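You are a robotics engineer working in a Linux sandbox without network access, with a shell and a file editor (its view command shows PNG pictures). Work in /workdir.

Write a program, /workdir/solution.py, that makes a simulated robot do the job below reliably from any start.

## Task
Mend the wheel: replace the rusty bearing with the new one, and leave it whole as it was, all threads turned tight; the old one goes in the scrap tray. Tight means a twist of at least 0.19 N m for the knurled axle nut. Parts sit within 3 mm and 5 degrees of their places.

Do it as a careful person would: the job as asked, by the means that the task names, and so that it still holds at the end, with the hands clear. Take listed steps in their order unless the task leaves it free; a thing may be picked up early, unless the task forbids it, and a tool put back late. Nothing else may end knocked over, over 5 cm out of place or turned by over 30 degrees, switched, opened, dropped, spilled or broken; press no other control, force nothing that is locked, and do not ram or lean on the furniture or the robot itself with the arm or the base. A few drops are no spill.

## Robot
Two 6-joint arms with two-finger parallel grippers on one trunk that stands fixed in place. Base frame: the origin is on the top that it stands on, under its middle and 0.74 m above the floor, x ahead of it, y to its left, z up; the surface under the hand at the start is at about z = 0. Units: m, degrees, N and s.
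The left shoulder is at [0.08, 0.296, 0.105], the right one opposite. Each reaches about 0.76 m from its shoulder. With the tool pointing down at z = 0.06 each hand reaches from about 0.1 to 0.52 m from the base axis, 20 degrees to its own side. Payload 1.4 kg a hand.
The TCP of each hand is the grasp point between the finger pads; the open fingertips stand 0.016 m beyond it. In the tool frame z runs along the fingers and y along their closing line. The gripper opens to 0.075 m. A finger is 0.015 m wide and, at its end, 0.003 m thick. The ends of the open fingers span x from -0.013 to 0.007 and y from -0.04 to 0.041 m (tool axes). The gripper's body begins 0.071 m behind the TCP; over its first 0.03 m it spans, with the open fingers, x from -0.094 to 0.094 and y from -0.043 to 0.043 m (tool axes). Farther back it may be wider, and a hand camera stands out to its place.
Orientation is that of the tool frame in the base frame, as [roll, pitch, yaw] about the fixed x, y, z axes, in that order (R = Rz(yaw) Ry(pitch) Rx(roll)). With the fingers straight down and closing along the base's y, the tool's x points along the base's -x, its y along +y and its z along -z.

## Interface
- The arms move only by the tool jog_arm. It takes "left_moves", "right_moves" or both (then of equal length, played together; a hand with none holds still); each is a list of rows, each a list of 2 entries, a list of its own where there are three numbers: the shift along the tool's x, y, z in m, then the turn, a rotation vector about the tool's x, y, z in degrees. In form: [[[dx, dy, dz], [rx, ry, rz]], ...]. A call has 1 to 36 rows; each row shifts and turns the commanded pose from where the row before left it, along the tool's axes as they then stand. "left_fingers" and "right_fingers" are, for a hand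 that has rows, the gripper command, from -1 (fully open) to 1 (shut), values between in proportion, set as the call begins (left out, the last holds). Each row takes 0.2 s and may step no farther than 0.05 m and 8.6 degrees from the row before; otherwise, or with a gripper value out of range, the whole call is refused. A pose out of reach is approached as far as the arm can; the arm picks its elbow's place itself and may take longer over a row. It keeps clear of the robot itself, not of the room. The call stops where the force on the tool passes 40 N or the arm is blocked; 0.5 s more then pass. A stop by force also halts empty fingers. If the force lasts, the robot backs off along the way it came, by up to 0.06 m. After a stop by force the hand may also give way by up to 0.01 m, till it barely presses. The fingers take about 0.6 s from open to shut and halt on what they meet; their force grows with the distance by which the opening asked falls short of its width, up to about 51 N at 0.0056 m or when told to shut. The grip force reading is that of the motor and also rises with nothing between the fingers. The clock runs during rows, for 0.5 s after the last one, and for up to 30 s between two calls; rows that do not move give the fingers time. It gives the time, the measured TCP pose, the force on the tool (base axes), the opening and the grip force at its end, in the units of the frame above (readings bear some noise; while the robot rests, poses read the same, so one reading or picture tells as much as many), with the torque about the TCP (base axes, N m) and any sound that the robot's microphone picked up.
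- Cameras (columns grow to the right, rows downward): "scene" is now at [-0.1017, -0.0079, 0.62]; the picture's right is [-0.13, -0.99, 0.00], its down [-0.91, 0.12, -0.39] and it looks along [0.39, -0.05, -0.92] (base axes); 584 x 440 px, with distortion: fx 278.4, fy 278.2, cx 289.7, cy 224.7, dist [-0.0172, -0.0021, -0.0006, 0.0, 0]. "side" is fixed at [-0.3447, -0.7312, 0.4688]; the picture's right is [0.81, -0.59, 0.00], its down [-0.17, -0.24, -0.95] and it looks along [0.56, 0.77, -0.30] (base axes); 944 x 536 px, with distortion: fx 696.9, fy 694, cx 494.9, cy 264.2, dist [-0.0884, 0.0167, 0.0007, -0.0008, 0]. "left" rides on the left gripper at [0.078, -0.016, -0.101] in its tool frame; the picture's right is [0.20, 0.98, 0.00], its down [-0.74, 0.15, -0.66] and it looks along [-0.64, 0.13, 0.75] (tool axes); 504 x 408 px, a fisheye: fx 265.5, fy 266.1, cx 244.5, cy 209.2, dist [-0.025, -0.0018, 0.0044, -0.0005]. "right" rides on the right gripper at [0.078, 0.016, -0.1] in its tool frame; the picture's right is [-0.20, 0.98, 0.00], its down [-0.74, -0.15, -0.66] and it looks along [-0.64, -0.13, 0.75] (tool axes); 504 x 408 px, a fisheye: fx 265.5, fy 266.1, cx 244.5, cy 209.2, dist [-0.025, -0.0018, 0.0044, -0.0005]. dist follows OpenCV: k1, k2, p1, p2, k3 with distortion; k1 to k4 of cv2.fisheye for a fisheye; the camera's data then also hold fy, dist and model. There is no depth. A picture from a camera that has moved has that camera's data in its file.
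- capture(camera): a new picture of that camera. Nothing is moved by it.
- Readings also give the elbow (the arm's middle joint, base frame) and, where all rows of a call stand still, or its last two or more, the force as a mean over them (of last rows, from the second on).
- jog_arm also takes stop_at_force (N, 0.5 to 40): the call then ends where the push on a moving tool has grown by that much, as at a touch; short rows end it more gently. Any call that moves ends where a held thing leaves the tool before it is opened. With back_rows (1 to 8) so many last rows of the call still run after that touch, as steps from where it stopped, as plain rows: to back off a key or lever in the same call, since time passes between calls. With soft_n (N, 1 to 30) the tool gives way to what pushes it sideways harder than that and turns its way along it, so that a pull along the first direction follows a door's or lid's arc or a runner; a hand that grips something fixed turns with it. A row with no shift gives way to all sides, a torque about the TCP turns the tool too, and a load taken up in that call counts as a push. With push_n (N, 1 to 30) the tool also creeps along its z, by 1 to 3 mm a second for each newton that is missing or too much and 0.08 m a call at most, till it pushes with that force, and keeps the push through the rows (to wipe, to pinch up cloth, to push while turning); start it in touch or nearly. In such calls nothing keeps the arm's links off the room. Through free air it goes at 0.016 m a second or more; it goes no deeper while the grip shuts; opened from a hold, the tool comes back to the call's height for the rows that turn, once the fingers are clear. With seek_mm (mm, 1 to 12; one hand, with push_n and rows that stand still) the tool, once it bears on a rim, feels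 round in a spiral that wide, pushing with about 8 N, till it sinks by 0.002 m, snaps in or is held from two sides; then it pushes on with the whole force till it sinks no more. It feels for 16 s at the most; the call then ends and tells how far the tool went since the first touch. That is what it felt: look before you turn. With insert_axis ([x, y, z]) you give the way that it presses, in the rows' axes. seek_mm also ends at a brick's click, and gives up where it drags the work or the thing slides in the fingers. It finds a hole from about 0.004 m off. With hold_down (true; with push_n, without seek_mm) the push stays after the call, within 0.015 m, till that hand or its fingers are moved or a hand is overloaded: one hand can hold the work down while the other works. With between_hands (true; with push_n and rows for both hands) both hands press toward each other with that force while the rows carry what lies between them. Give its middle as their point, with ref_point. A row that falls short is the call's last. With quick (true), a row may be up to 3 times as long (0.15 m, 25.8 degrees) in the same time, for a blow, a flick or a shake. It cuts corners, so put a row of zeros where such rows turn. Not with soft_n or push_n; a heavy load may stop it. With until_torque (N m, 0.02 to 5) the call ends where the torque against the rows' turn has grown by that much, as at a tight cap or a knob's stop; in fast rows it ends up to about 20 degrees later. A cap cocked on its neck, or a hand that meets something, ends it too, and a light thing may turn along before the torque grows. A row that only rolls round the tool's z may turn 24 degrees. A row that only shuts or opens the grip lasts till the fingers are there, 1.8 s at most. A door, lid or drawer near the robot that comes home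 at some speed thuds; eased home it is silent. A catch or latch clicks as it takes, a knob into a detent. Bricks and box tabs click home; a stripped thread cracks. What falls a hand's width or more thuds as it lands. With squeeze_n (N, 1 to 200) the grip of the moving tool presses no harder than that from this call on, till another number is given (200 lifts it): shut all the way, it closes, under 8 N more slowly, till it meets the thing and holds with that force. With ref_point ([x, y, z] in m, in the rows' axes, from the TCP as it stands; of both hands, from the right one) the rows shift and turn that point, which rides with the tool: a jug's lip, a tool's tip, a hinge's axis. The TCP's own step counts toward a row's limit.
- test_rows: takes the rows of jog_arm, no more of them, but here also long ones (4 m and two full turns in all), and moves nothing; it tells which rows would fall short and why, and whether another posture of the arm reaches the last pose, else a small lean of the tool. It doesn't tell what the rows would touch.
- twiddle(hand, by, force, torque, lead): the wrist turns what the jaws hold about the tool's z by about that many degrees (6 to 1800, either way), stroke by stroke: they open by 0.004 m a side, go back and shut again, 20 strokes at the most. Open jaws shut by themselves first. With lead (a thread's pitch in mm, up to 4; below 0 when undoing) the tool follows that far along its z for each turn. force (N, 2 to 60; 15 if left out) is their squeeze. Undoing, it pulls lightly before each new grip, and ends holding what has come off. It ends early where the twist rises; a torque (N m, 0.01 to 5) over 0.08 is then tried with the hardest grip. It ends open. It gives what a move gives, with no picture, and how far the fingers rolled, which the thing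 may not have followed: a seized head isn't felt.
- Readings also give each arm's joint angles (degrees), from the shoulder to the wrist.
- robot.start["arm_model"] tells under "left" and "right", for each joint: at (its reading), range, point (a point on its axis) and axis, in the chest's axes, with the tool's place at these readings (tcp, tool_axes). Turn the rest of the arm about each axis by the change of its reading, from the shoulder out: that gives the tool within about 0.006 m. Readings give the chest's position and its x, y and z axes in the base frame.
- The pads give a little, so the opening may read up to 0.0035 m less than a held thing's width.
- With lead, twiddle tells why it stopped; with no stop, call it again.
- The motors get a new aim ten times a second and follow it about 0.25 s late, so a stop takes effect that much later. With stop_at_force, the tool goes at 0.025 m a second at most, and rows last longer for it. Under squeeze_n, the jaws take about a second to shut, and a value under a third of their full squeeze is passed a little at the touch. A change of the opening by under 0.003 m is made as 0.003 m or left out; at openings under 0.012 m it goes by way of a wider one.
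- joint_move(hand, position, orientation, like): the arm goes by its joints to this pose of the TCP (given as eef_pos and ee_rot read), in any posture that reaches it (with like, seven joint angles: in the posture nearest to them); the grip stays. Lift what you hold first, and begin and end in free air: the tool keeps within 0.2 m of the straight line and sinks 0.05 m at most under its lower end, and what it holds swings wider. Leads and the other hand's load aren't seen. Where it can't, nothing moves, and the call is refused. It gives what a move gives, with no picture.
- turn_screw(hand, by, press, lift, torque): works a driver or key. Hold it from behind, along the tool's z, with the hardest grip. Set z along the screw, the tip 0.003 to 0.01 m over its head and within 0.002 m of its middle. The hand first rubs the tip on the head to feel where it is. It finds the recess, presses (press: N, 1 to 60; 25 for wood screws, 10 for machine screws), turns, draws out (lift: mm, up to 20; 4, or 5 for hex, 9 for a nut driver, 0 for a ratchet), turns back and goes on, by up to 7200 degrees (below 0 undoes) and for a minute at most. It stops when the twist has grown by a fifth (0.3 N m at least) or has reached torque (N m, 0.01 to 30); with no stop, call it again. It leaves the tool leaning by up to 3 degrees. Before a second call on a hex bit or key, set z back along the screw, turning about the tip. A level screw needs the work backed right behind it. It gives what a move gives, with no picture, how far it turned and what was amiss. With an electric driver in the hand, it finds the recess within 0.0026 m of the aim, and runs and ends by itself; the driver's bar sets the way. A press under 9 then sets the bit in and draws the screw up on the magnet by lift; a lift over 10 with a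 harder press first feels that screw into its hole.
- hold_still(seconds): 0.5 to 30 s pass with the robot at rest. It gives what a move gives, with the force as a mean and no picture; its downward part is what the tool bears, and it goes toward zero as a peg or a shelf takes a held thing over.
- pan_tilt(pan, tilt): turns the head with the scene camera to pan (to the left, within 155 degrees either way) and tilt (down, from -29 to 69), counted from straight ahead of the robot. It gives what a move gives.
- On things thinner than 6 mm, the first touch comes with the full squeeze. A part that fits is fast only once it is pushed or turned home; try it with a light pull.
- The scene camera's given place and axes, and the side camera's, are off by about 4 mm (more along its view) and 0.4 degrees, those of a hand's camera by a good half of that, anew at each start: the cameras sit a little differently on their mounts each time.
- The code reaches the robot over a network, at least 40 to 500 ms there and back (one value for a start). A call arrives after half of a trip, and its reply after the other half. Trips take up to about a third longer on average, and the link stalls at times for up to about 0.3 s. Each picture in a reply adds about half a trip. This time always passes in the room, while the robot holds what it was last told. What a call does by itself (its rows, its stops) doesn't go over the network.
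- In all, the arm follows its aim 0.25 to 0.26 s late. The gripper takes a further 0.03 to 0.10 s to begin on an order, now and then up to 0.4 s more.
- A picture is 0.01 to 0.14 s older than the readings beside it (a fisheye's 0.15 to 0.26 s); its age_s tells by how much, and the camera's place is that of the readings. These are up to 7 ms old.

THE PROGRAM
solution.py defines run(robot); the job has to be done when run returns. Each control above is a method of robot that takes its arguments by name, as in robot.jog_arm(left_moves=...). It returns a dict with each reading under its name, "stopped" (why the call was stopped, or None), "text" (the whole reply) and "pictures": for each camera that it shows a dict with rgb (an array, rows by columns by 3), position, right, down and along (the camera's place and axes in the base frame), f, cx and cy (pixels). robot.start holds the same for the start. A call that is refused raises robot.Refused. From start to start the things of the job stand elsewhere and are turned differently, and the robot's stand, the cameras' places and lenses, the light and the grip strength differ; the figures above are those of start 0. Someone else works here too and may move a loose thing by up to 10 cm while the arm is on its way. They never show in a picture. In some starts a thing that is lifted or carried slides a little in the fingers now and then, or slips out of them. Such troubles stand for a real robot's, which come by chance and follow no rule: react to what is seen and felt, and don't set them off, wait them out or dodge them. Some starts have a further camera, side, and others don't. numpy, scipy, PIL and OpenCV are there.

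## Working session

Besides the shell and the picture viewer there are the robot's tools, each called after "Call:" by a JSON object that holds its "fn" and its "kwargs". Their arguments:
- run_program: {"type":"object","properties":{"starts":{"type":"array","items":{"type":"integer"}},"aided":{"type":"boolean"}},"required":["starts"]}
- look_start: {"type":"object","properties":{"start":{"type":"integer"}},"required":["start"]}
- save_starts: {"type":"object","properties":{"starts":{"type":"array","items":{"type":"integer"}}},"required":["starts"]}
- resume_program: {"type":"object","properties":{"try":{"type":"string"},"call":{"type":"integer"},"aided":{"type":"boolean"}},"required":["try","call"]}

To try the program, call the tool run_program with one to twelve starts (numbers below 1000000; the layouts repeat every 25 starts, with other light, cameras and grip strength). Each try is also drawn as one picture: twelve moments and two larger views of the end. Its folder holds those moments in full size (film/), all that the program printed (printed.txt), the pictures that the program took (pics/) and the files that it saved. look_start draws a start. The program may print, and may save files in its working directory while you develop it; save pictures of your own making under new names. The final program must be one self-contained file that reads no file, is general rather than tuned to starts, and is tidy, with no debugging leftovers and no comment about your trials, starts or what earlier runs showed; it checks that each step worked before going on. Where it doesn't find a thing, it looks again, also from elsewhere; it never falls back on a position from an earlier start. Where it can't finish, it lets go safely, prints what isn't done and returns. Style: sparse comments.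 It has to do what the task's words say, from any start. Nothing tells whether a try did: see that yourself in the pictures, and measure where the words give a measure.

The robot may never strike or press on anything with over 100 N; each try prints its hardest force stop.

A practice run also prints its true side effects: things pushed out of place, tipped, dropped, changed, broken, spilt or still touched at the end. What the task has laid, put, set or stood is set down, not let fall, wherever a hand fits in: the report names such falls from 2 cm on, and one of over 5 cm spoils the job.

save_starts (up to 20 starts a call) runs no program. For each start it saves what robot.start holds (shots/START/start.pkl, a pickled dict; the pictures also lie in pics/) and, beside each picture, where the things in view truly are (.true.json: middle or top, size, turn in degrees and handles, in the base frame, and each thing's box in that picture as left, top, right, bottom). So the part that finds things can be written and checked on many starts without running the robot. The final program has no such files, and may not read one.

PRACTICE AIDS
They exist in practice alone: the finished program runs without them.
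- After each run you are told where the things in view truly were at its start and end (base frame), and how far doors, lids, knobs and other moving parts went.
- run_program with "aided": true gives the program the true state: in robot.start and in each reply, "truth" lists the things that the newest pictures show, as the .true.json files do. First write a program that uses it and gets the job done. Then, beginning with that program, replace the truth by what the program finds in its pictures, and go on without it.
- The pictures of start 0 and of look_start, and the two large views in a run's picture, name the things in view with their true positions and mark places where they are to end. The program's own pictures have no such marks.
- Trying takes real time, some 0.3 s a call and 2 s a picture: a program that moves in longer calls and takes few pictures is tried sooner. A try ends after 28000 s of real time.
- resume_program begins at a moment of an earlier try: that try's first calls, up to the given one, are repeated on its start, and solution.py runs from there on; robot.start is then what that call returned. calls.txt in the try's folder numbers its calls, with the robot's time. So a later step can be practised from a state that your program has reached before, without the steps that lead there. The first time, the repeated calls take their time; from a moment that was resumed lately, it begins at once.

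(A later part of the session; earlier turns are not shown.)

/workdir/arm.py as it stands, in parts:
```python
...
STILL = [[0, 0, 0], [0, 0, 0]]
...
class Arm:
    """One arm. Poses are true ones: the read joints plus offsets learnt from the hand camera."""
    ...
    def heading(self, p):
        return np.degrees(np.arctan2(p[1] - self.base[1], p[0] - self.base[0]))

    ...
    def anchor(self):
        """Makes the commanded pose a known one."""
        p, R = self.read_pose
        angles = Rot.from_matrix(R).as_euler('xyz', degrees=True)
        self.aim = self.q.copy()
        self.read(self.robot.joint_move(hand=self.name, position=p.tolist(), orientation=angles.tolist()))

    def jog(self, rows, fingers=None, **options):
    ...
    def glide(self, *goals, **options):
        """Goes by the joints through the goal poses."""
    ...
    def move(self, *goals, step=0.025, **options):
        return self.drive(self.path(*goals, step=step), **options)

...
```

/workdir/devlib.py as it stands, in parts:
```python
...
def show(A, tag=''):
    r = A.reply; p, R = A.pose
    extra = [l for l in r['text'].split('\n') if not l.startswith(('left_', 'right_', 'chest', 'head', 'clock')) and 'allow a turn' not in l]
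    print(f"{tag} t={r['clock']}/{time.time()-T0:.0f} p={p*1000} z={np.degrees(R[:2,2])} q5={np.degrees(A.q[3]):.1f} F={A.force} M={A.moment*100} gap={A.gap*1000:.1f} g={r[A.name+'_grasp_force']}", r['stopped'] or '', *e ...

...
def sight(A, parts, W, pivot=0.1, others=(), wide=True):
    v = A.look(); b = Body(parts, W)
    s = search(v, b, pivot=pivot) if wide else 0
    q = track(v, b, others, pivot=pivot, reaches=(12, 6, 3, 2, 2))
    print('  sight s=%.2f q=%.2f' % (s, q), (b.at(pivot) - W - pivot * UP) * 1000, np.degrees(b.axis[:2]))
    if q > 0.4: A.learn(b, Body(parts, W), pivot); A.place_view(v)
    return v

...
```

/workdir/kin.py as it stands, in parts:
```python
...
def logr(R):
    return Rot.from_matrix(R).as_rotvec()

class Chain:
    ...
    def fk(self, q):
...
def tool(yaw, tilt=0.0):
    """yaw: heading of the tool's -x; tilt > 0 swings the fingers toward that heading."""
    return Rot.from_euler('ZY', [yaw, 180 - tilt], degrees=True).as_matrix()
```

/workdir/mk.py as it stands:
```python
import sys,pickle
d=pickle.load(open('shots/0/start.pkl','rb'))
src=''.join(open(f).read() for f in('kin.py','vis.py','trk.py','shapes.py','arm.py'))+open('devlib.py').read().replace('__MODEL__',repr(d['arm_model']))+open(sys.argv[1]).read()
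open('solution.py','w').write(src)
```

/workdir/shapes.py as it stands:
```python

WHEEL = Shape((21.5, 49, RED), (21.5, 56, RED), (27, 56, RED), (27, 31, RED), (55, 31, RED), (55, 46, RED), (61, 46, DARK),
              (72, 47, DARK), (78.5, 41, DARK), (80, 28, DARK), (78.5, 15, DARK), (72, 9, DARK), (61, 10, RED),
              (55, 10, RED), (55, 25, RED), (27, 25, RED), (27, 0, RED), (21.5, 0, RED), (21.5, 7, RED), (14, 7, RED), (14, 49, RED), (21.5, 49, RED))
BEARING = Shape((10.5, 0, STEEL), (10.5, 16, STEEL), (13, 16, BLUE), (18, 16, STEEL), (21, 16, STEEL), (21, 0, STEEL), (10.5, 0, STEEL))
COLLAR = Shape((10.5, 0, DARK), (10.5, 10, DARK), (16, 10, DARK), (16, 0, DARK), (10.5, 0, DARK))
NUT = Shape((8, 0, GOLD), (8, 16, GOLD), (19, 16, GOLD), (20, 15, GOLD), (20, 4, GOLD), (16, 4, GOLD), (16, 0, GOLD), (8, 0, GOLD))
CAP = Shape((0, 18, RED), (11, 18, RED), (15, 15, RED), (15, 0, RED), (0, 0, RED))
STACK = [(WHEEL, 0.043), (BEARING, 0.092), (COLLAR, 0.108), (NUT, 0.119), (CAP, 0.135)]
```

View /workdir/m.png

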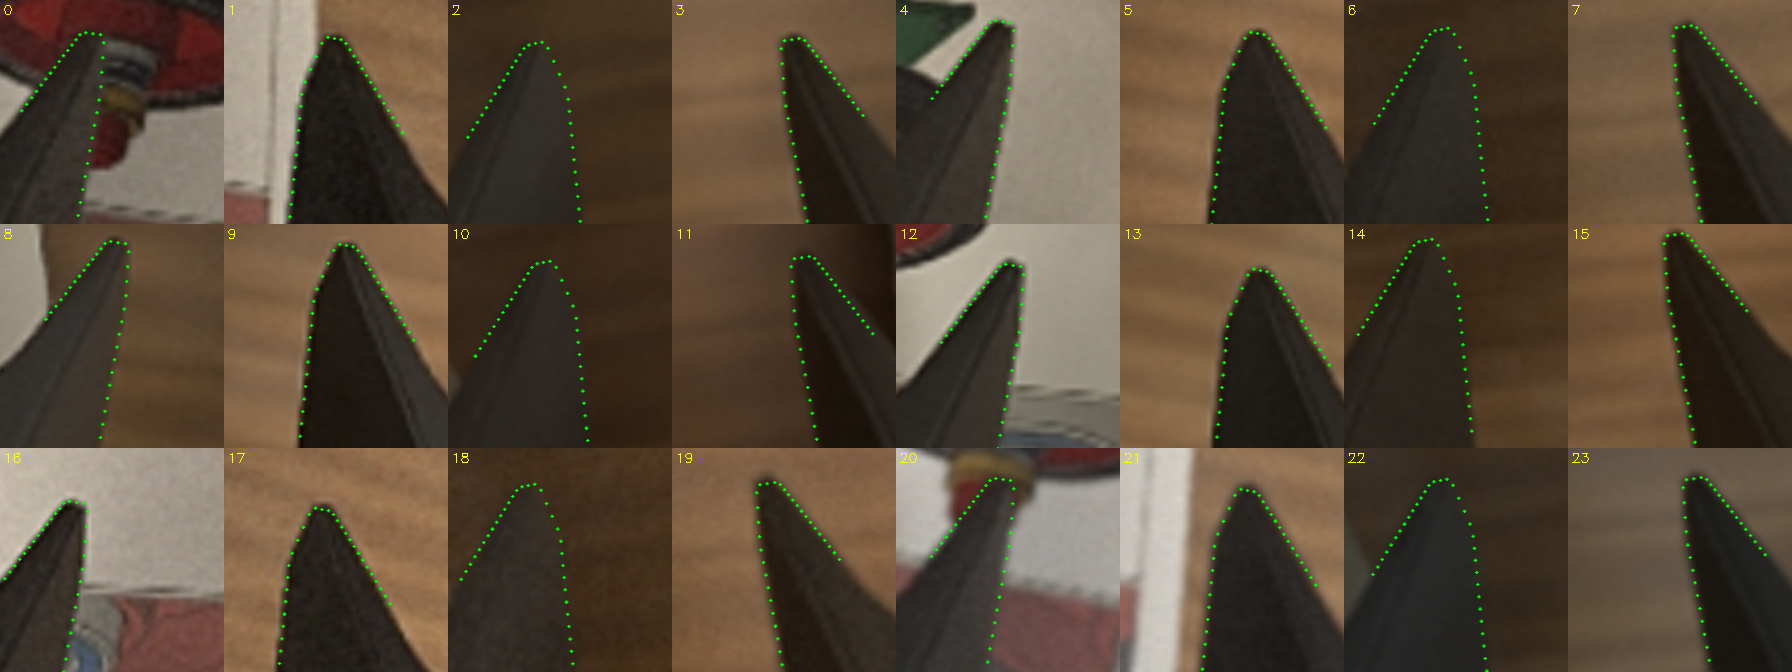

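```bash
cd /workdir && cat > e12.py <<'EOF'
def run(robot):
    L=Arm(robot,'left',robot.start['arm_model']['left']); L.anchor()
    W=np.array([0.165,0.05,0]); az=L.heading(W); log=[]
    def cmd(qs,rest=0,tag='',**o):
        rows=[]
        for q in qs:
            p0,R0=L.chain.fk(L.aim)[:2]; L.aim=q.copy(); p,R=L.chain.fk(q)[:2]
            rows.append([(R0.T @ (p - p0)).tolist(), np.degrees(logr(R0.T @ R)).tolist()])
        t0=L.reply['clock']
        L.jog(rows+[STILL]*rest,**o); log.append((tag,L.aim.copy(),L.q.copy(),L.force,L.moment)); return np.degrees(L.aim-L.q), L.reply['clock']-t0
    L.move((np.array([0.24,0.3,0.17]),tool(0,20)),(np.array([0.2,0.45,0.19]),tool(45,25)))
    q0=L.aim.copy()
    for name,v,o in(('slow',np.radians([3,2,-2,3,3,5]),{}),('quick',np.radians([5,2,-2,4,5,20]),dict(quick=True))):
        cmd([q0+v*s for s in(-0.5,-1,-1.5,-2,-2.5,-3)],3)
        sg=1
        for rest in(0,0,1,1,2,2,6,6):
            e,t=cmd([q0+v*s*sg for s in(-2,-1,0,1,2,3)],rest,**o); print(name,rest,(e*sg).round(2).tolist(),round(t,2)); sg=-sg
        cmd([q0+v*s for s in np.linspace(-3,0,12)],3)
    L.glide((np.array([0.24,0.25,0.19]),tool(-15,15)),(W+[0,0,0.21],tool(az,20)))
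    sight(L,STACK,W)
    L.move((W+[0,0,0.18],tool(az,6))); sight(L,STACK,W)
    L.move((W+[0,0,0.128],tool(az,0)),step=0.01)
    L.jog([STILL]*4,fingers=1); show(L,'grip'); q0=L.q.copy()
    for j in range(6):
        a=np.radians([2.5,2.5,2.5,5,5,2][j])
        for s in(1,-1):
            e,t=cmd([q0+np.eye(6)[j]*a*s*k for k in(0.5,1)],2,'k'); print(j,s,e.round(1),L.force,L.moment*100)
    cmd([q0],1); L.jog([STILL]*2,fingers=-1)
    pickle.dump(log,open('log.pkl','wb'))
EOF
python3 mk.py e12.py
```

```text
(no output)
```

Call:
{"fn": "run_program", "kwargs": {"starts": [0,1,2,4], "aided": true}}

```text
start 0: the program crashed; ended at 30 s after 13 calls; force stops 0; side effects: none; picture: runs/014_start0/film.png
truly, at the start (base frame, m): bearing middle [0.041, -0.127, 0.008], turned -161.0 degrees; sack truck wheel middle [0.165, 0.05, 0.071], turned -90.0 degrees; bearing middle [0.165, 0.05, 0.1], turned -90.0 degrees; spacer collar middle [0.165, 0.05, 0.113], turned -90.0 degrees; knurled axle nut middle [0.165, 0.05, 0.127], turned -90.0 degrees; hub cap middle [0.165, 0.05, 0.144], turned -90.0 degrees; scrap tray inside top [0.26, -0.22, 0.004], turned -90.0 degrees; leaflet middle [0.398, 0.096, 0.133], turned -91.0 degrees; scrap tray middle [0.26, -0.22, 0.018], turned -90.0 degrees; deadbolt middle [0.665, -0.01, 0.01], turned -11.0 degrees
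truly, at the end (base frame, m): bearing middle [0.041, -0.127, 0.008], turned -161.0 degrees; sack truck wheel middle [0.165, 0.05, 0.071], turned -90.0 degrees; bearing middle [0.165, 0.05, 0.1], turned -90.0 degrees; spacer collar middle [0.165, 0.05, 0.113], turned -90.0 degrees; knurled axle nut middle [0.165, 0.05, 0.127], turned -90.0 degrees; hub cap middle [0.165, 0.05, 0.144], turned -90.0 degrees; scrap tray inside top [0.26, -0.22, 0.004], turned -90.0 degrees; scrap tray middle [0.26, -0.22, 0.018], turned -90.0 degrees; bolt keep middle [0.315, 0.75, 0.012], turned -86.0 degrees; leaflet middle [0.398, 0.096, 0.133], turned -91.0 degrees; deadbolt middle [0.665, -0.01, 0.01], turned -11.0 degrees
slow 0 [0.59, 0.7, -1.2, 1.59, 1.4, 2.11] 1.8
slow 0 [0.74, 0.56, -0.9, 1.73, 1.8, 2.17] 1.8
slow 1 [0.36, 0.54, -1.18, 1.14, 0.88, 0.72] 2.1
slow 1 [0.39, 0.62, -0.98, 1.05, 0.94, 0.71] 2.1
slow 2 [0.64, 0.03, -0.39, 0.34, 0.85, 0.85] 2.2
slow 2 [-0.22, 0.58, -0.8, 0.86, 0.24, 0.01] 2.2
slow 6 [0.29, 0.42, -0.85, 0.59, 0.34, 0.44] 3.1
slow 6 [0.38, 0.57, -0.77, 0.69, 0.48, 0.51] 3.0
Traceback (most recent call last):
  File "solution.py", line 515, in run
    cmd([q0+v*s for s in(-0.5,-1,-1.5,-2,-2.5,-3)],3)
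    ~~~^^^^^^^^^^^^^^^^^^^^^^^^^^^^^^^^^^^^^^^^^^^^^^
  File "solution.py", line 511, in cmd
    L.jog(rows+[STILL]*rest,**o); log.append((tag,L.aim.copy(),L.q.copy(),L.force,L.moment)); return np.degrees(L.aim-L.q), L.reply['clock']-t0
    ~~~~~^^^^^^^^^^^^^^^^^^^^^^^
  File "solution.py", line 381, in jog
    reply = self.read(self.robot.jog_arm(**{self.name + '_moves': rows}, **options))
                      ~~~~~~~~~~~~~~~~~~^^^^^^^^^^^^^^^^^^^^^^^^^^^^^^^^^^^^^^^^^^^
Refused: row 4 steps farther than a row can; nothing moved

start 1: the program crashed; ended at 30 s after 13 calls; force stops 0; side effects: none; picture: runs/014_start1/film.png
truly, at the start (base frame, m): bearing middle [0.114, -0.097, 0.008], turned 160.0 degrees; sack truck wheel middle [0.165, 0.05, 0.071], turned -90.0 degrees; bearing middle [0.165, 0.05, 0.1], turned -90.0 degrees; spacer collar middle [0.165, 0.05, 0.113], turned -90.0 degrees; knurled axle nut middle [0.165, 0.05, 0.127], turned -90.0 degrees; hub cap middle [0.165, 0.05, 0.144], turned -90.0 degrees; scrap tray inside top [0.26, -0.22, 0.004], turned -90.0 degrees; scrap tray middle [0.26, -0.22, 0.018], turned -90.0 degrees; leaflet middle [0.448, 0.114, 0.133], turned -80.0 degrees; deadbolt middle [0.665, -0.01, 0.01], turned -11.0 degrees
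truly, at the end (base frame, m): bearing middle [0.114, -0.097, 0.008], turned 160.0 degrees; sack truck wheel middle [0.165, 0.05, 0.071], turned -90.0 degrees; bearing middle [0.165, 0.05, 0.1], turned -90.0 degrees; spacer collar middle [0.165, 0.05, 0.113], turned -90.0 degrees; knurled axle nut middle [0.165, 0.05, 0.127], turned -90.0 degrees; hub cap middle [0.165, 0.05, 0.144], turned -90.0 degrees; scrap tray inside top [0.26, -0.22, 0.004], turned -90.0 degrees; scrap tray middle [0.26, -0.22, 0.018], turned -90.0 degrees; bolt keep middle [0.315, 0.75, 0.012], turned -86.0 degrees; leaflet middle [0.448, 0.114, 0.133], turned -80.0 degrees; deadbolt middle [0.665, -0.01, 0.01], turned -11.0 degrees
slow 0 [0.76, 0.54, -1.29, 2.02, 1.77, 2.37] 1.8
slow 0 [0.76, 0.63, -1.05, 1.66, 1.43, 1.5] 1.8
slow 1 [0.64, 0.55, -1.24, 1.14, 1.07, 1.17] 2.2
slow 1 [0.72, 0.72, -1.13, 1.37, 1.2, 0.98] 1.9
slow 2 [0.53, 0.52, -1.42, 1.09, 0.84, 0.95] 2.5
slow 2 [0.6, 0.63, -0.85, 1.01, 0.98, 0.69] 2.1
slow 6 [0.75, 0.24, -1.01, 0.95, 0.81, 0.87] 3.0
slow 6 [1.06, 0.7, -0.93, 0.88, 1.12, 0.92] 3.0
Traceback (most recent call last):
  File "solution.py", line 515, in run
    cmd([q0+v*s for s in(-0.5,-1,-1.5,-2,-2.5,-3)],3)
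    ~~~^^^^^^^^^^^^^^^^^^^^^^^^^^^^^^^^^^^^^^^^^^^^^^
  File "solution.py", line 511, in cmd
    L.jog(rows+[STILL]*rest,**o); log.append((tag,L.aim.copy(),L.q.copy(),L.force,L.moment)); return np.degrees(L.aim-L.q), L.reply['clock']-t0
    ~~~~~^^^^^^^^^^^^^^^^^^^^^^^
  File "solution.py", line 381, in jog
    reply = self.read(self.robot.jog_arm(**{self.name + '_moves': rows}, **options))
                      ~~~~~~~~~~~~~~~~~~^^^^^^^^^^^^^^^^^^^^^^^^^^^^^^^^^^^^^^^^^^^
Refused: row 4 steps farther than a row can; nothing moved

start 2: the program crashed; ended at 30 s after 13 calls; force stops 0; side effects: none; picture: runs/014_start2/film.png
truly, at the start (base frame, m): bearing middle [0.111, -0.098, 0.008], turned -143.0 degrees; sack truck wheel middle [0.165, 0.05, 0.071], turned -90.0 degrees; bearing middle [0.165, 0.05, 0.1], turned -90.0 degrees; spacer collar middle [0.165, 0.05, 0.113], turned -90.0 degrees; knurled axle nut middle [0.165, 0.05, 0.127], turned -90.0 degrees; hub cap middle [0.165, 0.05, 0.144], turned -90.0 degrees; scrap tray inside top [0.26, -0.22, 0.004], turned -90.0 degrees; scrap tray middle [0.26, -0.22, 0.018], turned -90.0 degrees; leaflet middle [0.466, 0.005, 0.133], turned -87.0 degrees; deadbolt middle [0.665, -0.01, 0.01], turned -11.0 degrees
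truly, at the end (base frame, m): bearing middle [0.111, -0.098, 0.008], turned -143.0 degrees; sack truck wheel middle [0.165, 0.05, 0.071], turned -90.0 degrees; bearing middle [0.165, 0.05, 0.1], turned -90.0 degrees; spacer collar middle [0.165, 0.05, 0.113], turned -90.0 degrees; knurled axle nut middle [0.165, 0.05, 0.127], turned -90.0 degrees; hub cap middle [0.165, 0.05, 0.144], turned -90.0 degrees; scrap tray inside top [0.26, -0.22, 0.004], turned -90.0 degrees; scrap tray middle [0.26, -0.22, 0.018], turned -90.0 degrees; leaflet middle [0.466, 0.005, 0.133], turned -87.0 degrees; bolt keep middle [0.315, 0.75, 0.012], turned -86.0 degrees; deadbolt middle [0.665, -0.01, 0.01], turned -11.0 degrees
slow 0 [0.59, 0.81, -1.51, 1.93, 1.55, 2.3] 1.8
slow 0 [0.95, 0.55, -0.86, 1.68, 1.94, 2.34] 1.8
slow 1 [0.13, 0.6, -0.98, 0.81, 0.61, 0.78] 2.0
slow 1 [0.91, 0.61, -0.91, 1.17, 1.23, 1.46] 2.0
slow 2 [0.4, 0.42, -1.12, 0.96, 0.71, 0.92] 2.1
slow 2 [1.0, 0.23, -0.56, 0.82, 1.01, 1.14] 2.2
slow 6 [0.01, 0.56, -1.2, 0.79, 0.38, 0.27] 3.0
slow 6 [0.74, 0.31, -0.67, 0.77, 0.8, 0.8] 3.0
Traceback (most recent call last):
  File "solution.py", line 515, in run
    cmd([q0+v*s for s in(-0.5,-1,-1.5,-2,-2.5,-3)],3)
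    ~~~^^^^^^^^^^^^^^^^^^^^^^^^^^^^^^^^^^^^^^^^^^^^^^
  File "solution.py", line 511, in cmd
    L.jog(rows+[STILL]*rest,**o); log.append((tag,L.aim.copy(),L.q.copy(),L.force,L.moment)); return np.degrees(L.aim-L.q), L.reply['clock']-t0
    ~~~~~^^^^^^^^^^^^^^^^^^^^^^^
  File "solution.py", line 381, in jog
    reply = self.read(self.robot.jog_arm(**{self.name + '_moves': rows}, **options))
                      ~~~~~~~~~~~~~~~~~~^^^^^^^^^^^^^^^^^^^^^^^^^^^^^^^^^^^^^^^^^^^
Refused: row 4 steps farther than a row can; nothing moved

start 4: the program crashed; ended at 30 s after 13 calls; force stops 0; side effects: none; picture: runs/014_start4/film.png
truly, at the start (base frame, m): bearing middle [0.198, -0.062, 0.008], turned 34.0 degrees; sack truck wheel middle [0.165, 0.05, 0.071], turned -90.0 degrees; bearing middle [0.165, 0.05, 0.1], turned -90.0 degrees; spacer collar middle [0.165, 0.05, 0.113], turned -90.0 degrees; knurled axle nut middle [0.165, 0.05, 0.127], turned -90.0 degrees; hub cap middle [0.165, 0.05, 0.144], turned -90.0 degrees; scrap tray inside top [0.26, -0.22, 0.004], turned -90.0 degrees; scrap tray middle [0.26, -0.22, 0.018], turned -90.0 degrees; leaflet middle [0.443, 0.101, 0.133], turned -77.0 degrees; deadbolt middle [0.665, -0.01, 0.01], turned -11.0 degrees
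truly, at the end (base frame, m): bearing middle [0.198, -0.062, 0.008], turned 34.0 degrees; sack truck wheel middle [0.165, 0.05, 0.071], turned -90.0 degrees; bearing middle [0.165, 0.05, 0.1], turned -90.0 degrees; spacer collar middle [0.165, 0.05, 0.113], turned -90.0 degrees; knurled axle nut middle [0.165, 0.05, 0.127], turned -90.0 degrees; hub cap middle [0.165, 0.05, 0.144], turned -90.0 degrees; scrap tray inside top [0.26, -0.22, 0.004], turned -90.0 degrees; scrap tray middle [0.26, -0.22, 0.018], turned -90.0 degrees; bolt keep middle [0.315, 0.75, 0.012], turned -86.0 degrees; leaflet middle [0.443, 0.101, 0.133], turned -77.0 degrees; deadbolt middle [0.665, -0.01, 0.01], turned -11.0 degrees
slow 0 [0.51, 0.59, -1.36, 1.62, 1.76, 2.11] 1.8
slow 0 [0.39, 0.47, -0.8, 1.62, 1.8, 2.07] 1.8
slow 1 [0.54, 0.53, -1.23, 1.0, 1.31, 1.16] 2.0
slow 1 [0.68, 0.42, -0.78, 0.89, 1.31, 1.35] 2.0
slow 2 [0.37, 0.52, -1.35, 0.89, 0.77, 0.69] 2.2
slow 2 [0.33, 0.44, -0.64, 0.74, 0.79, 0.84] 2.2
slow 6 [0.34, 0.67, -1.43, 1.01, 0.78, 0.59] 3.0
slow 6 [0.85, 0.32, -0.64, 0.66, 1.13, 0.98] 3.1
Traceback (most recent call last):
  File "solution.py", line 515, in run
    cmd([q0+v*s for s in(-0.5,-1,-1.5,-2,-2.5,-3)],3)
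    ~~~^^^^^^^^^^^^^^^^^^^^^^^^^^^^^^^^^^^^^^^^^^^^^^
  File "solution.py", line 511, in cmd
    L.jog(rows+[STILL]*rest,**o); log.append((tag,L.aim.copy(),L.q.copy(),L.force,L.moment)); return np.degrees(L.aim-L.q), L.reply['clock']-t0
    ~~~~~^^^^^^^^^^^^^^^^^^^^^^^
  File "solution.py", line 381, in jog
    reply = self.read(self.robot.jog_arm(**{self.name + '_moves': rows}, **options))
                      ~~~~~~~~~~~~~~~~~~^^^^^^^^^^^^^^^^^^^^^^^^^^^^^^^^^^^^^^^^^^^
Refused: row 4 steps farther than a row can; nothing moved
```

```bash
cd /workdir; cut -c1-200 runs/014_start0/printed.txt; ls -l --time-style=full-iso runs/014_start*/printed.txt
```

```text
slow 0 [0.59, 0.7, -1.2, 1.59, 1.4, 2.11] 1.8
slow 0 [0.74, 0.56, -0.9, 1.73, 1.8, 2.17] 1.8
slow 1 [0.36, 0.54, -1.18, 1.14, 0.88, 0.72] 2.1
slow 1 [0.39, 0.62, -0.98, 1.05, 0.94, 0.71] 2.1
slow 2 [0.64, 0.03, -0.39, 0.34, 0.85, 0.85] 2.2
slow 2 [-0.22, 0.58, -0.8, 0.86, 0.24, 0.01] 2.2
slow 6 [0.29, 0.42, -0.85, 0.59, 0.34, 0.44] 3.1
slow 6 [0.38, 0.57, -0.77, 0.69, 0.48, 0.51] 3.0
Traceback (most recent call last):
  File "solution.py", line 515, in run
    cmd([q0+v*s for s in(-0.5,-1,-1.5,-2,-2.5,-3)],3)
    ~~~^^^^^^^^^^^^^^^^^^^^^^^^^^^^^^^^^^^^^^^^^^^^^^
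  File "solution.py", line 511, in cmd
    L.jog(rows+[STILL]*rest,**o); log.append((tag,L.aim.copy(),L.q.copy(),L.force,L.moment)); return np.degrees(L.aim-L.q), L.reply['clock']-t0
    ~~~~~^^^^^^^^^^^^^^^^^^^^^^^
  File "solution.py", line 381, in jog
    reply = self.read(self.robot.jog_arm(**{self.name + '_moves': rows}, **options))
                      ~~~~~~~~~~~~~~~~~~^^^^^^^^^^^^^^^^^^^^^^^^^^^^^^^^^^^^^^^^^^^
Refused: row 4 steps farther than a row can; nothing moved
-rw-r--r-- 1 agent agent 1462 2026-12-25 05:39:43.720892113 +0000 runs/014_start0/printed.txt
-rw-r--r-- 1 agent agent 1463 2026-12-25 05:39:45.099689400 +0000 runs/014_start1/printed.txt
-rw-r--r-- 1 agent agent 1460 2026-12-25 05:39:40.672103275 +0000 runs/014_start2/printed.txt
-rw-r--r-- 1 agent agent 1464 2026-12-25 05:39:43.255109989 +0000 runs/014_start4/printed.txt
```

```bash
cd /workdir && ls && wc -l *.py && cat mk.py kin.py vis.py
```

```text
an1.py
an2.py
an3.py
arm.py
arm_old.py
devlib.py
dv.py
e10.py
e11.py
e12.py
e2.py
e3.py
e4.py
e5.py
e6.py
e7.py
e8.py
e9.py
fing.py
fing2.py
kin.py
lst.py
m.png
m2.png
mk.py
mont.py
obs.pkl
pics
reach.py
runs
shapes.py
shots
solution.py
start0
top.py
trk.py
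vis.py
   24 an1.py
   37 an2.py
   13 an3.py
  151 arm.py
  127 arm_old.py
   24 devlib.py
   29 dv.py
   53 e10.py
   42 e11.py
   29 e12.py
   26 e2.py
   30 e3.py
   37 e4.py
   21 e5.py
   19 e6.py
   17 e7.py
   26 e8.py
   35 e9.py
   16 fing.py
   42 fing2.py
   53 kin.py
   11 lst.py
    4 mk.py
   14 mont.py
   24 reach.py
    9 shapes.py
  530 solution.py
   14 top.py
  189 trk.py
   75 vis.py
 1721 total
import sys,pickle
d=pickle.load(open('shots/0/start.pkl','rb'))
src=''.join(open(f).read() for f in('kin.py','vis.py','trk.py','shapes.py','arm.py'))+open('devlib.py').read().replace('__MODEL__',repr(d['arm_model']))+open(sys.argv[1]).read()
open('solution.py','w').write(src)
import numpy as np
from scipy.spatial.transform import Rotation as Rot

def rotv(v):
    return Rot.from_rotvec(v).as_matrix()

def logr(R):
    return Rot.from_matrix(R).as_rotvec()

class Chain:
    def __init__(self, model, chest):
        self.idx = [i for i, a in enumerate(model['axis']) if np.linalg.norm(a) > 0.5]
        self.at = np.radians(np.array(model['at'])[self.idx])
        self.lim = np.radians(np.array(model['range'])[self.idx])
        self.pt = np.array(model['point'])[self.idx] + chest
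        ax = np.array(model['axis'])[self.idx]
        self.ax = ax / np.linalg.norm(ax, axis=1)[:, None]
        self.tcp = np.array(model['tcp']) + chest
        self.R0 = Rot.from_matrix(np.array(model['tool_axes']).T).as_matrix()
        self.K = [np.cross(np.eye(3), a) for a in self.ax]

    def fk(self, q):
        R, t, pts, axs = np.eye(3), np.zeros(3), [], []
        for p, a, K, d in zip(self.pt, self.ax, self.K, q - self.at):
            pts.append(R @ p + t)
            axs.append(R @ a)
            S = np.eye(3) + np.sin(d) * K + (1 - np.cos(d)) * K @ K
            t = t + R @ (p - S @ p)
            R = R @ S
        p = R @ self.tcp + t
        pts, axs = np.array(pts), np.array(axs)
        return p, R @ self.R0, np.vstack([np.cross(axs, p - pts).T, axs.T]), pts

    def ik(self, p, R, q=None, margin=0.0, off=0.0):
        if q is None:
            d = p - 0.15 * R[:, 2] - 0.044 * R[:, 0] - self.pt[0]
            heading = np.arctan2(d[1], d[0])
            twist = (np.arctan2(-R[0, 1], R[1, 1]) - heading + np.pi) % (2 * np.pi) - np.pi
            q = np.r_[heading * np.sign(self.ax[0][2]), np.radians([10, 105, 55, 90]), twist * np.sign(self.ax[5][2])]
        lo, hi = self.lim[:, 0] + np.radians(margin), self.lim[:, 1] - np.radians(margin)
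        for _ in range(60):
            pp, RR, J, _ = self.fk(q + off)
            e = np.r_[p - pp, 0.2 * logr(R @ RR.T)]
            if np.linalg.norm(e) < 1e-5:
                break
            J = J * np.array([1, 1, 1, .2, .2, .2])[:, None]
            dq = np.linalg.solve(J.T @ J + 1e-4 * np.eye(6), J.T @ e)
            q = np.clip(q + dq * min(1, 0.4 / max(np.abs(dq).max(), 1e-9)), lo, hi)
        return q, np.linalg.norm(e)

def tool(yaw, tilt=0.0):
    """yaw: heading of the tool's -x; tilt > 0 swings the fingers toward that heading."""
    return Rot.from_euler('ZY', [yaw, 180 - tilt], degrees=True).as_matrix()

import cv2
from scipy.ndimage import map_coordinates

UP = np.array([0.0, 0.0, 1.0])


def unit(v):
    return v / np.linalg.norm(v, axis=-1, keepdims=True)


def frame(axis):
    x = unit(np.cross([0.0, 1.0, 0.0], axis) if abs(axis[1]) < 0.9 else np.cross(axis, UP))
    return np.column_stack([x, np.cross(axis, x), axis])


class View:
    def __init__(self, pic):
        self.rgb = cv2.GaussianBlur(np.asarray(pic['rgb'], np.float32), (0, 0), 0.6)
        self.o = np.array(pic['position'], float)
        self.R = Rot.from_matrix(np.column_stack([pic['right'], pic['down'], pic['along']])).as_matrix()
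        self.f = np.array([pic['f'], pic.get('fy', pic['f'])])
        self.c = np.array([pic['cx'], pic['cy']])
        self.k = np.r_[pic.get('dist', []), np.zeros(5)][:5]
        self.fisheye = pic.get('model') == 'fisheye'

    def _distort(self, x):
        k = self.k
        r2 = (x ** 2).sum(-1, keepdims=True)
        if self.fisheye:
            return x * (1 + r2 * (k[0] + r2 * (k[1] + r2 * (k[2] + r2 * k[3]))))
        r2 = np.minimum(r2, 3.0)
        p = k[[3, 2]]
        return x * (1 + r2 * (k[0] + r2 * (k[1] + r2 * k[4])) + 2 * (x @ p)[..., None]) + r2 * p

    def project(self, P):
        X = (P - self.o) @ self.R
        if self.fisheye:
            r = np.linalg.norm(X[..., :2], axis=-1, keepdims=True) + 1e-12
            x = X[..., :2] / r * np.minimum(np.arctan2(r, X[..., 2:]), 1.6)
        else:
            x = X[..., :2] / np.maximum(X[..., 2:], 1e-3)
        return self._distort(x) * self.f + self.c

    def rays(self, uv):
        y = (np.asarray(uv, float) - self.c) / self.f
        x = y
        for _ in range(6):
            x = x + y - self._distort(x)
        if self.fisheye:
            t = np.linalg.norm(x, axis=-1, keepdims=True) + 1e-12
            d = np.concatenate([x * np.sin(t) / t, np.cos(t)], -1)
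        else:
            d = unit(np.concatenate([x, np.ones_like(x[..., :1])], -1))
        return d @ self.R.T

    def on_plane(self, uv, z):
        d = self.rays(uv)
        return self.o + d * ((z - self.o[2]) / d[..., 2:])

    def sample(self, img, uv):
        uv = uv.astype(np.float32)
        return cv2.remap(img, uv[..., 0], uv[..., 1], cv2.INTER_LINEAR, borderMode=cv2.BORDER_REPLICATE)

    def usable(self, uv):
        h, w = self.rgb.shape[:2]
        ok = (uv > 3).all(-1) & (uv < [w - 4, h - 4]).all(-1)
        if self.fisheye:
            ok &= np.linalg.norm((uv - self.c) / self.f, axis=-1) < 0.95
        return ok

    def likeness(self):
        if not hasattr(self, 'like'):
            self.like = materials(self.rgb)
        return self.like
```

```bash
cd /workdir && cat trk.py shapes.py
```

```text
RED, DARK, STEEL, BLUE, GOLD, GREEN, RUST, NONE = range(8)


class Shape:
    """A turned part: its outline as (radius, height, material) in mm, height from its foot."""

    def __init__(self, *outline):
        pts = np.array(outline, float)
        self.a, self.b = pts[:-1, :2] / 1000, pts[1:, :2] / 1000
        self.mat = pts[:-1, 2].astype(int)
        self.radius, self.height = self.a.max(0)

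    def cast(self, o, d):
        (r0, z0), (r1, z1) = self.a.T, self.b.T
        flat = np.abs(z1 - z0) < 1e-9
        k = (r1 - r0) / np.where(flat, 1, z1 - z0)
        dz = np.where(np.abs(d[:, 2:]) < 1e-9, 1e-9, d[:, 2:])
        dd, od, oo = (d[:, :2] ** 2).sum(1, keepdims=True), d[:, :2] @ o[:2, None], o[:2] @ o[:2]
        m = r0 + k * (o[2] - z0)
        A, B, C = dd - (k * dz) ** 2, od - m * k * dz, oo - m * m
        with np.errstate(invalid='ignore', divide='ignore'):
            root = np.sqrt(B * B - A * C)
            best = np.full(A.shape, np.inf)
            for t in ((-B - root) / A, (-B + root) / A):
                z = o[2] + t * dz
                best = np.where(~flat & (t > 0) & ((z - z0) * (z - z1) <= 0), np.minimum(best, t), best)
            t = (z0 - o[2]) / dz
            r = np.sqrt(oo + 2 * t * od + t * t * dd)
            best = np.where(flat & (t > 0) & ((r - r0) * (r - r1) <= 0), t, best)
        return best.min(1), self.mat[best.argmin(1)]

    def contour(self, eye, spacing):
        """Points and tangents of all circles and of the flanks' outlines as seen from eye."""
        P, T = [], []
        for (r0, z0), (r1, z1) in zip(self.a, self.b):
            if r0 > 0:
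                a = np.linspace(0, 2 * np.pi, int(np.clip(2 * np.pi * r0 / spacing, 16, 120)), endpoint=False)
                P.append(np.c_[r0 * np.cos(a), r0 * np.sin(a), np.full(len(a), z0)])
                T.append(np.c_[-np.sin(a), np.cos(a), 0 * a])
            if abs(z1 - z0) > 0.002:
                c = (r0 + (r1 - r0) / (z1 - z0) * (eye[2] - z0)) / np.hypot(eye[0], eye[1])
                for side in (-1, 1) if abs(c) < 1 else ():
                    a = np.arctan2(eye[1], eye[0]) + side * np.arccos(c)
                    p0, p1 = (np.array([r * np.cos(a), r * np.sin(a), z]) for r, z in ((r0, z0), (r1, z1)))
                    n = int(abs(z1 - z0) / spacing) + 1
                    P.append(p0 + (p1 - p0) * ((np.arange(n) + 0.5) / n)[:, None])
                    T.append(np.tile(unit(p1 - p0), (n, 1)))
        return np.vstack(P), np.vstack(T)


class Body:
    """Parts stacked on one axis: (shape, height of its foot) each."""

    def __init__(self, parts, o, axis=UP):
        self.parts, self.o, self.axis = parts, np.array(o, float), np.array(axis, float)

    def at(self, z):
        return self.o + z * self.axis

    def cast(self, eye, d):
        F = frame(self.axis)
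        hits = [s.cast((eye - self.at(z)) @ F, d @ F) for s, z in self.parts]
        t, m = np.array([h[0] for h in hits]), np.array([h[1] for h in hits])
        return t.min(0), m[t.argmin(0), np.arange(len(d))]

    def contour(self, eye, spacing):
        F = frame(self.axis)
        out = [(s.contour((eye - self.at(z)) @ F, spacing), z) for s, z in self.parts]
        return (np.vstack([P @ F.T + self.at(z) for (P, _), z in out]), np.vstack([T @ F.T for (_, T), _ in out]))


def ramp(x, lo, hi):
    return np.clip((x - lo) / (hi - lo), 0, 1)


def materials(rgb):
    r, g, b = np.moveaxis(rgb + 6, -1, 0)
    u, v, top = np.log(r / g), np.log(b / g), rgb.max(-1)
    grey = ramp(np.abs(u - 0.05), 0.3, 0.15) * ramp(np.abs(v + 0.05), 0.35, 0.2)
    maps = [
        ramp(u + np.minimum(v, 0), 0.12, 0.45),
        ramp(top, 120, 60) * ramp(u, 0.5, 0.2) * ramp(v - u, 0.6, 0.3),
        ramp(top, 60, 120) * grey,
        ramp(v - u, 0.1, 0.5),
        ramp(v, -0.5, -0.8) * ramp(u + v, 0.1, -0.2),
        ramp(u, -0.05, -0.3) * ramp(v, 0.1, -0.1),
        ramp(u, 0.3, 0.5) * ramp(v, -0.2, -0.4),
        0 * u]
    return np.stack(maps, -1)


def scene_cast(view, bodies, uv):
    d = view.rays(uv)
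    t, m = np.full(len(d), np.inf), np.full(len(d), NONE)
    for b in bodies:
        tb, mb = b.cast(view.o, d)
        m, t = np.where(tb < t, mb, m), np.minimum(t, tb)
    return t, m


def edges(view, body, others=(), spacing=3.0):
    """Visible borders between materials: their points, normals in the picture and the materials on both sides."""
    scale = np.linalg.norm(body.at(body.parts[-1][1]) - view.o) / view.f[0]
    P, T = body.contour(view.o, spacing * scale)
    uv = view.project(P)
    n = unit(view.project(P + 1e-4 * T) - uv + 1e-12)[:, ::-1] * [1, -1]
    keep = view.usable(uv)
    P, uv, n = P[keep], uv[keep], n[keep]
    bodies = [body, *others]
    (ta, a), (tb, b) = (scene_cast(view, bodies, uv + s * n) for s in (-0.15, 0.15))
    dist = np.linalg.norm(P - view.o, axis=1)
    keep = (a != b) & (np.minimum(ta, tb) > dist - 0.004)
    P, uv, n, a, b = (x[keep] for x in (P, uv, n, a, b))
    keep = (scene_cast(view, bodies, uv - 2 * n)[1] == a) & (scene_cast(view, bodies, uv + 2 * n)[1] == b)
    return [x[keep] for x in (P, n, a, b)]


def find_edges(view, uv, n, a, b, reach):
    """Offset along each normal to the best step from material a to b, and how clear it is."""
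    t = np.arange(-reach - 3, reach + 3.25, 0.5)
    col = view.sample(view.rgb, uv[:, None] + t[:, None] * n[:, None])
    like, row = materials(col), np.arange(len(uv))
    side = like[row, :, a] - like[row, :, b]
    k = np.arange(6, len(t) - 6)
    step = sum(side[:, k - s] - side[:, k + s] for s in (2, 3, 4)) / 3
    step = step / np.where((a == NONE) | (b == NONE), 1, 1.5)[:, None]
    root = np.sqrt(col + 4)
    grad = np.linalg.norm(root[:, 2:] - root[:, :-2], axis=2)
    score = np.maximum(step, 0) * np.sqrt(grad[:, k - 1]) * (1 - 0.5 * (t[k] / reach) ** 2)
    best = score.argmax(1)
    i = k[best]
    near = i[:, None] + np.arange(-4, 5)
    prof = col[row[:, None], near]
    jump = prof[:, -1] - prof[:, 0]
    slope = np.maximum((np.diff(prof, axis=1) * jump[:, None]).sum(2), 0) ** 2 + 1e-9
    offset = t[i] + slope @ (np.arange(-3.5, 4) * 0.5) / slope.sum(1)
    return offset, ramp(step[row, best], 0.1, 0.5) * ramp(np.linalg.norm(jump, axis=1), 8, 25)


def track(view, body, others=(), reaches=(24, 12, 6, 3, 2), pivot=0.0, loose=0.02, lean=6.0):
    """Fits the body's place and axis to the picture; returns the share of its edges that were found."""
    o0, axis0 = body.at(pivot), body.axis
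    F = frame(axis0)[:, :2]
    for reach in reaches:
        P, n, a, b = edges(view, body, others)
        if len(P) < 12:
            return 0.0
        uv = view.project(P)
        offset, clear = find_edges(view, uv, n, a, b, reach)
        arm = P - body.at(pivot)
        moves = [np.tile(e, (len(P), 1)) for e in np.eye(3)] + [np.cross(w, arm) for w in F.T]
        J = np.column_stack([((view.project(P + 1e-5 * m) - uv) * n).sum(1) / 1e-5 for m in moves])
        prior = 1 / np.r_[np.broadcast_to(loose, 3), [np.radians(lean)] * 2] ** 2
        drift = np.r_[body.at(pivot) - o0, np.cross(axis0, body.axis) @ F]
        x = np.zeros(5)
        for scale in np.geomspace(reach, max(0.4, reach / 8), 8):
            w = clear / (1 + ((offset - J @ x) / scale) ** 2) ** 2 / max(1, scale) ** 2
            x = np.linalg.solve(J.T @ (J * w[:, None]) + np.diag(prior), J.T @ (w * offset) - prior * drift)
        centre = body.at(pivot) + x[:3]
        body.axis = unit(rotv(F @ x[3:]) @ body.axis)
        body.o = centre - pivot * body.axis
    view.last = (P, uv, n, a, b, offset, clear, offset - J @ x)
    return float(np.mean(clear * (np.abs(offset - J @ x) < 1.0)))


def search(view, body, others=(), span=75, pivot=0.0, depths=(0.92, 1.0, 1.08)):
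    """Slides the body across the picture to where its borders match best; returns that match."""
    like = view.likeness()
    h, w = like.shape[:2]
    grid = np.arange(-span, span + 1, 2.0)
    shifts = np.stack(np.meshgrid(grid, grid), -1).reshape(-1, 2)
    centre, best = body.at(pivot), (-1, None)
    for depth in depths:
        c = view.o + (centre - view.o) * depth
        P, n, a, b = edges(view, Body(body.parts, c - pivot * body.axis, body.axis), others, spacing=5.0)
        if len(P) < 8:
            continue
        uv, score = view.project(P), 0
        for s in (-1, 1):
            ij = np.rint(uv + s * 2.2 * n + shifts[:, None]).astype(int)
            x, y = np.clip(ij[..., 0], 0, w - 1), np.clip(ij[..., 1], 0, h - 1)
            score = score + s * (like[y, x, b] - like[y, x, a])
        score = np.clip(score, -0.3, 1).mean(1)
        if score.max() > best[0]:
            best = score.max(), view.o + view.rays(view.project(c) + shifts[score.argmax()]) * np.linalg.norm(c - view.o)
    if best[1] is not None:
        body.o = best[1] - pivot * body.axis
    return float(best[0])

WHEEL = Shape((21.5, 49, RED), (21.5, 56, RED), (27, 56, RED), (27, 31, RED), (55, 31, RED), (55, 46, RED), (61, 46, DARK),
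              (72, 47, DARK), (78.5, 41, DARK), (80, 28, DARK), (78.5, 15, DARK), (72, 9, DARK), (61, 10, RED),
              (55, 10, RED), (55, 25, RED), (27, 25, RED), (27, 0, RED), (21.5, 0, RED), (21.5, 7, RED), (14, 7, RED), (14, 49, RED), (21.5, 49, RED))
BEARING = Shape((10.5, 0, STEEL), (10.5, 16, STEEL), (13, 16, BLUE), (18, 16, STEEL), (21, 16, STEEL), (21, 0, STEEL), (10.5, 0, STEEL))
COLLAR = Shape((10.5, 0, DARK), (10.5, 10, DARK), (16, 10, DARK), (16, 0, DARK), (10.5, 0, DARK))
NUT = Shape((8, 0, GOLD), (8, 16, GOLD), (19, 16, GOLD), (20, 15, GOLD), (20, 4, GOLD), (16, 4, GOLD), (16, 0, GOLD), (8, 0, GOLD))
CAP = Shape((0, 18, RED), (11, 18, RED), (15, 15, RED), (15, 0, RED), (0, 0, RED))
STACK = [(WHEEL, 0.043), (BEARING, 0.092), (COLLAR, 0.108), (NUT, 0.119), (CAP, 0.135)]
```

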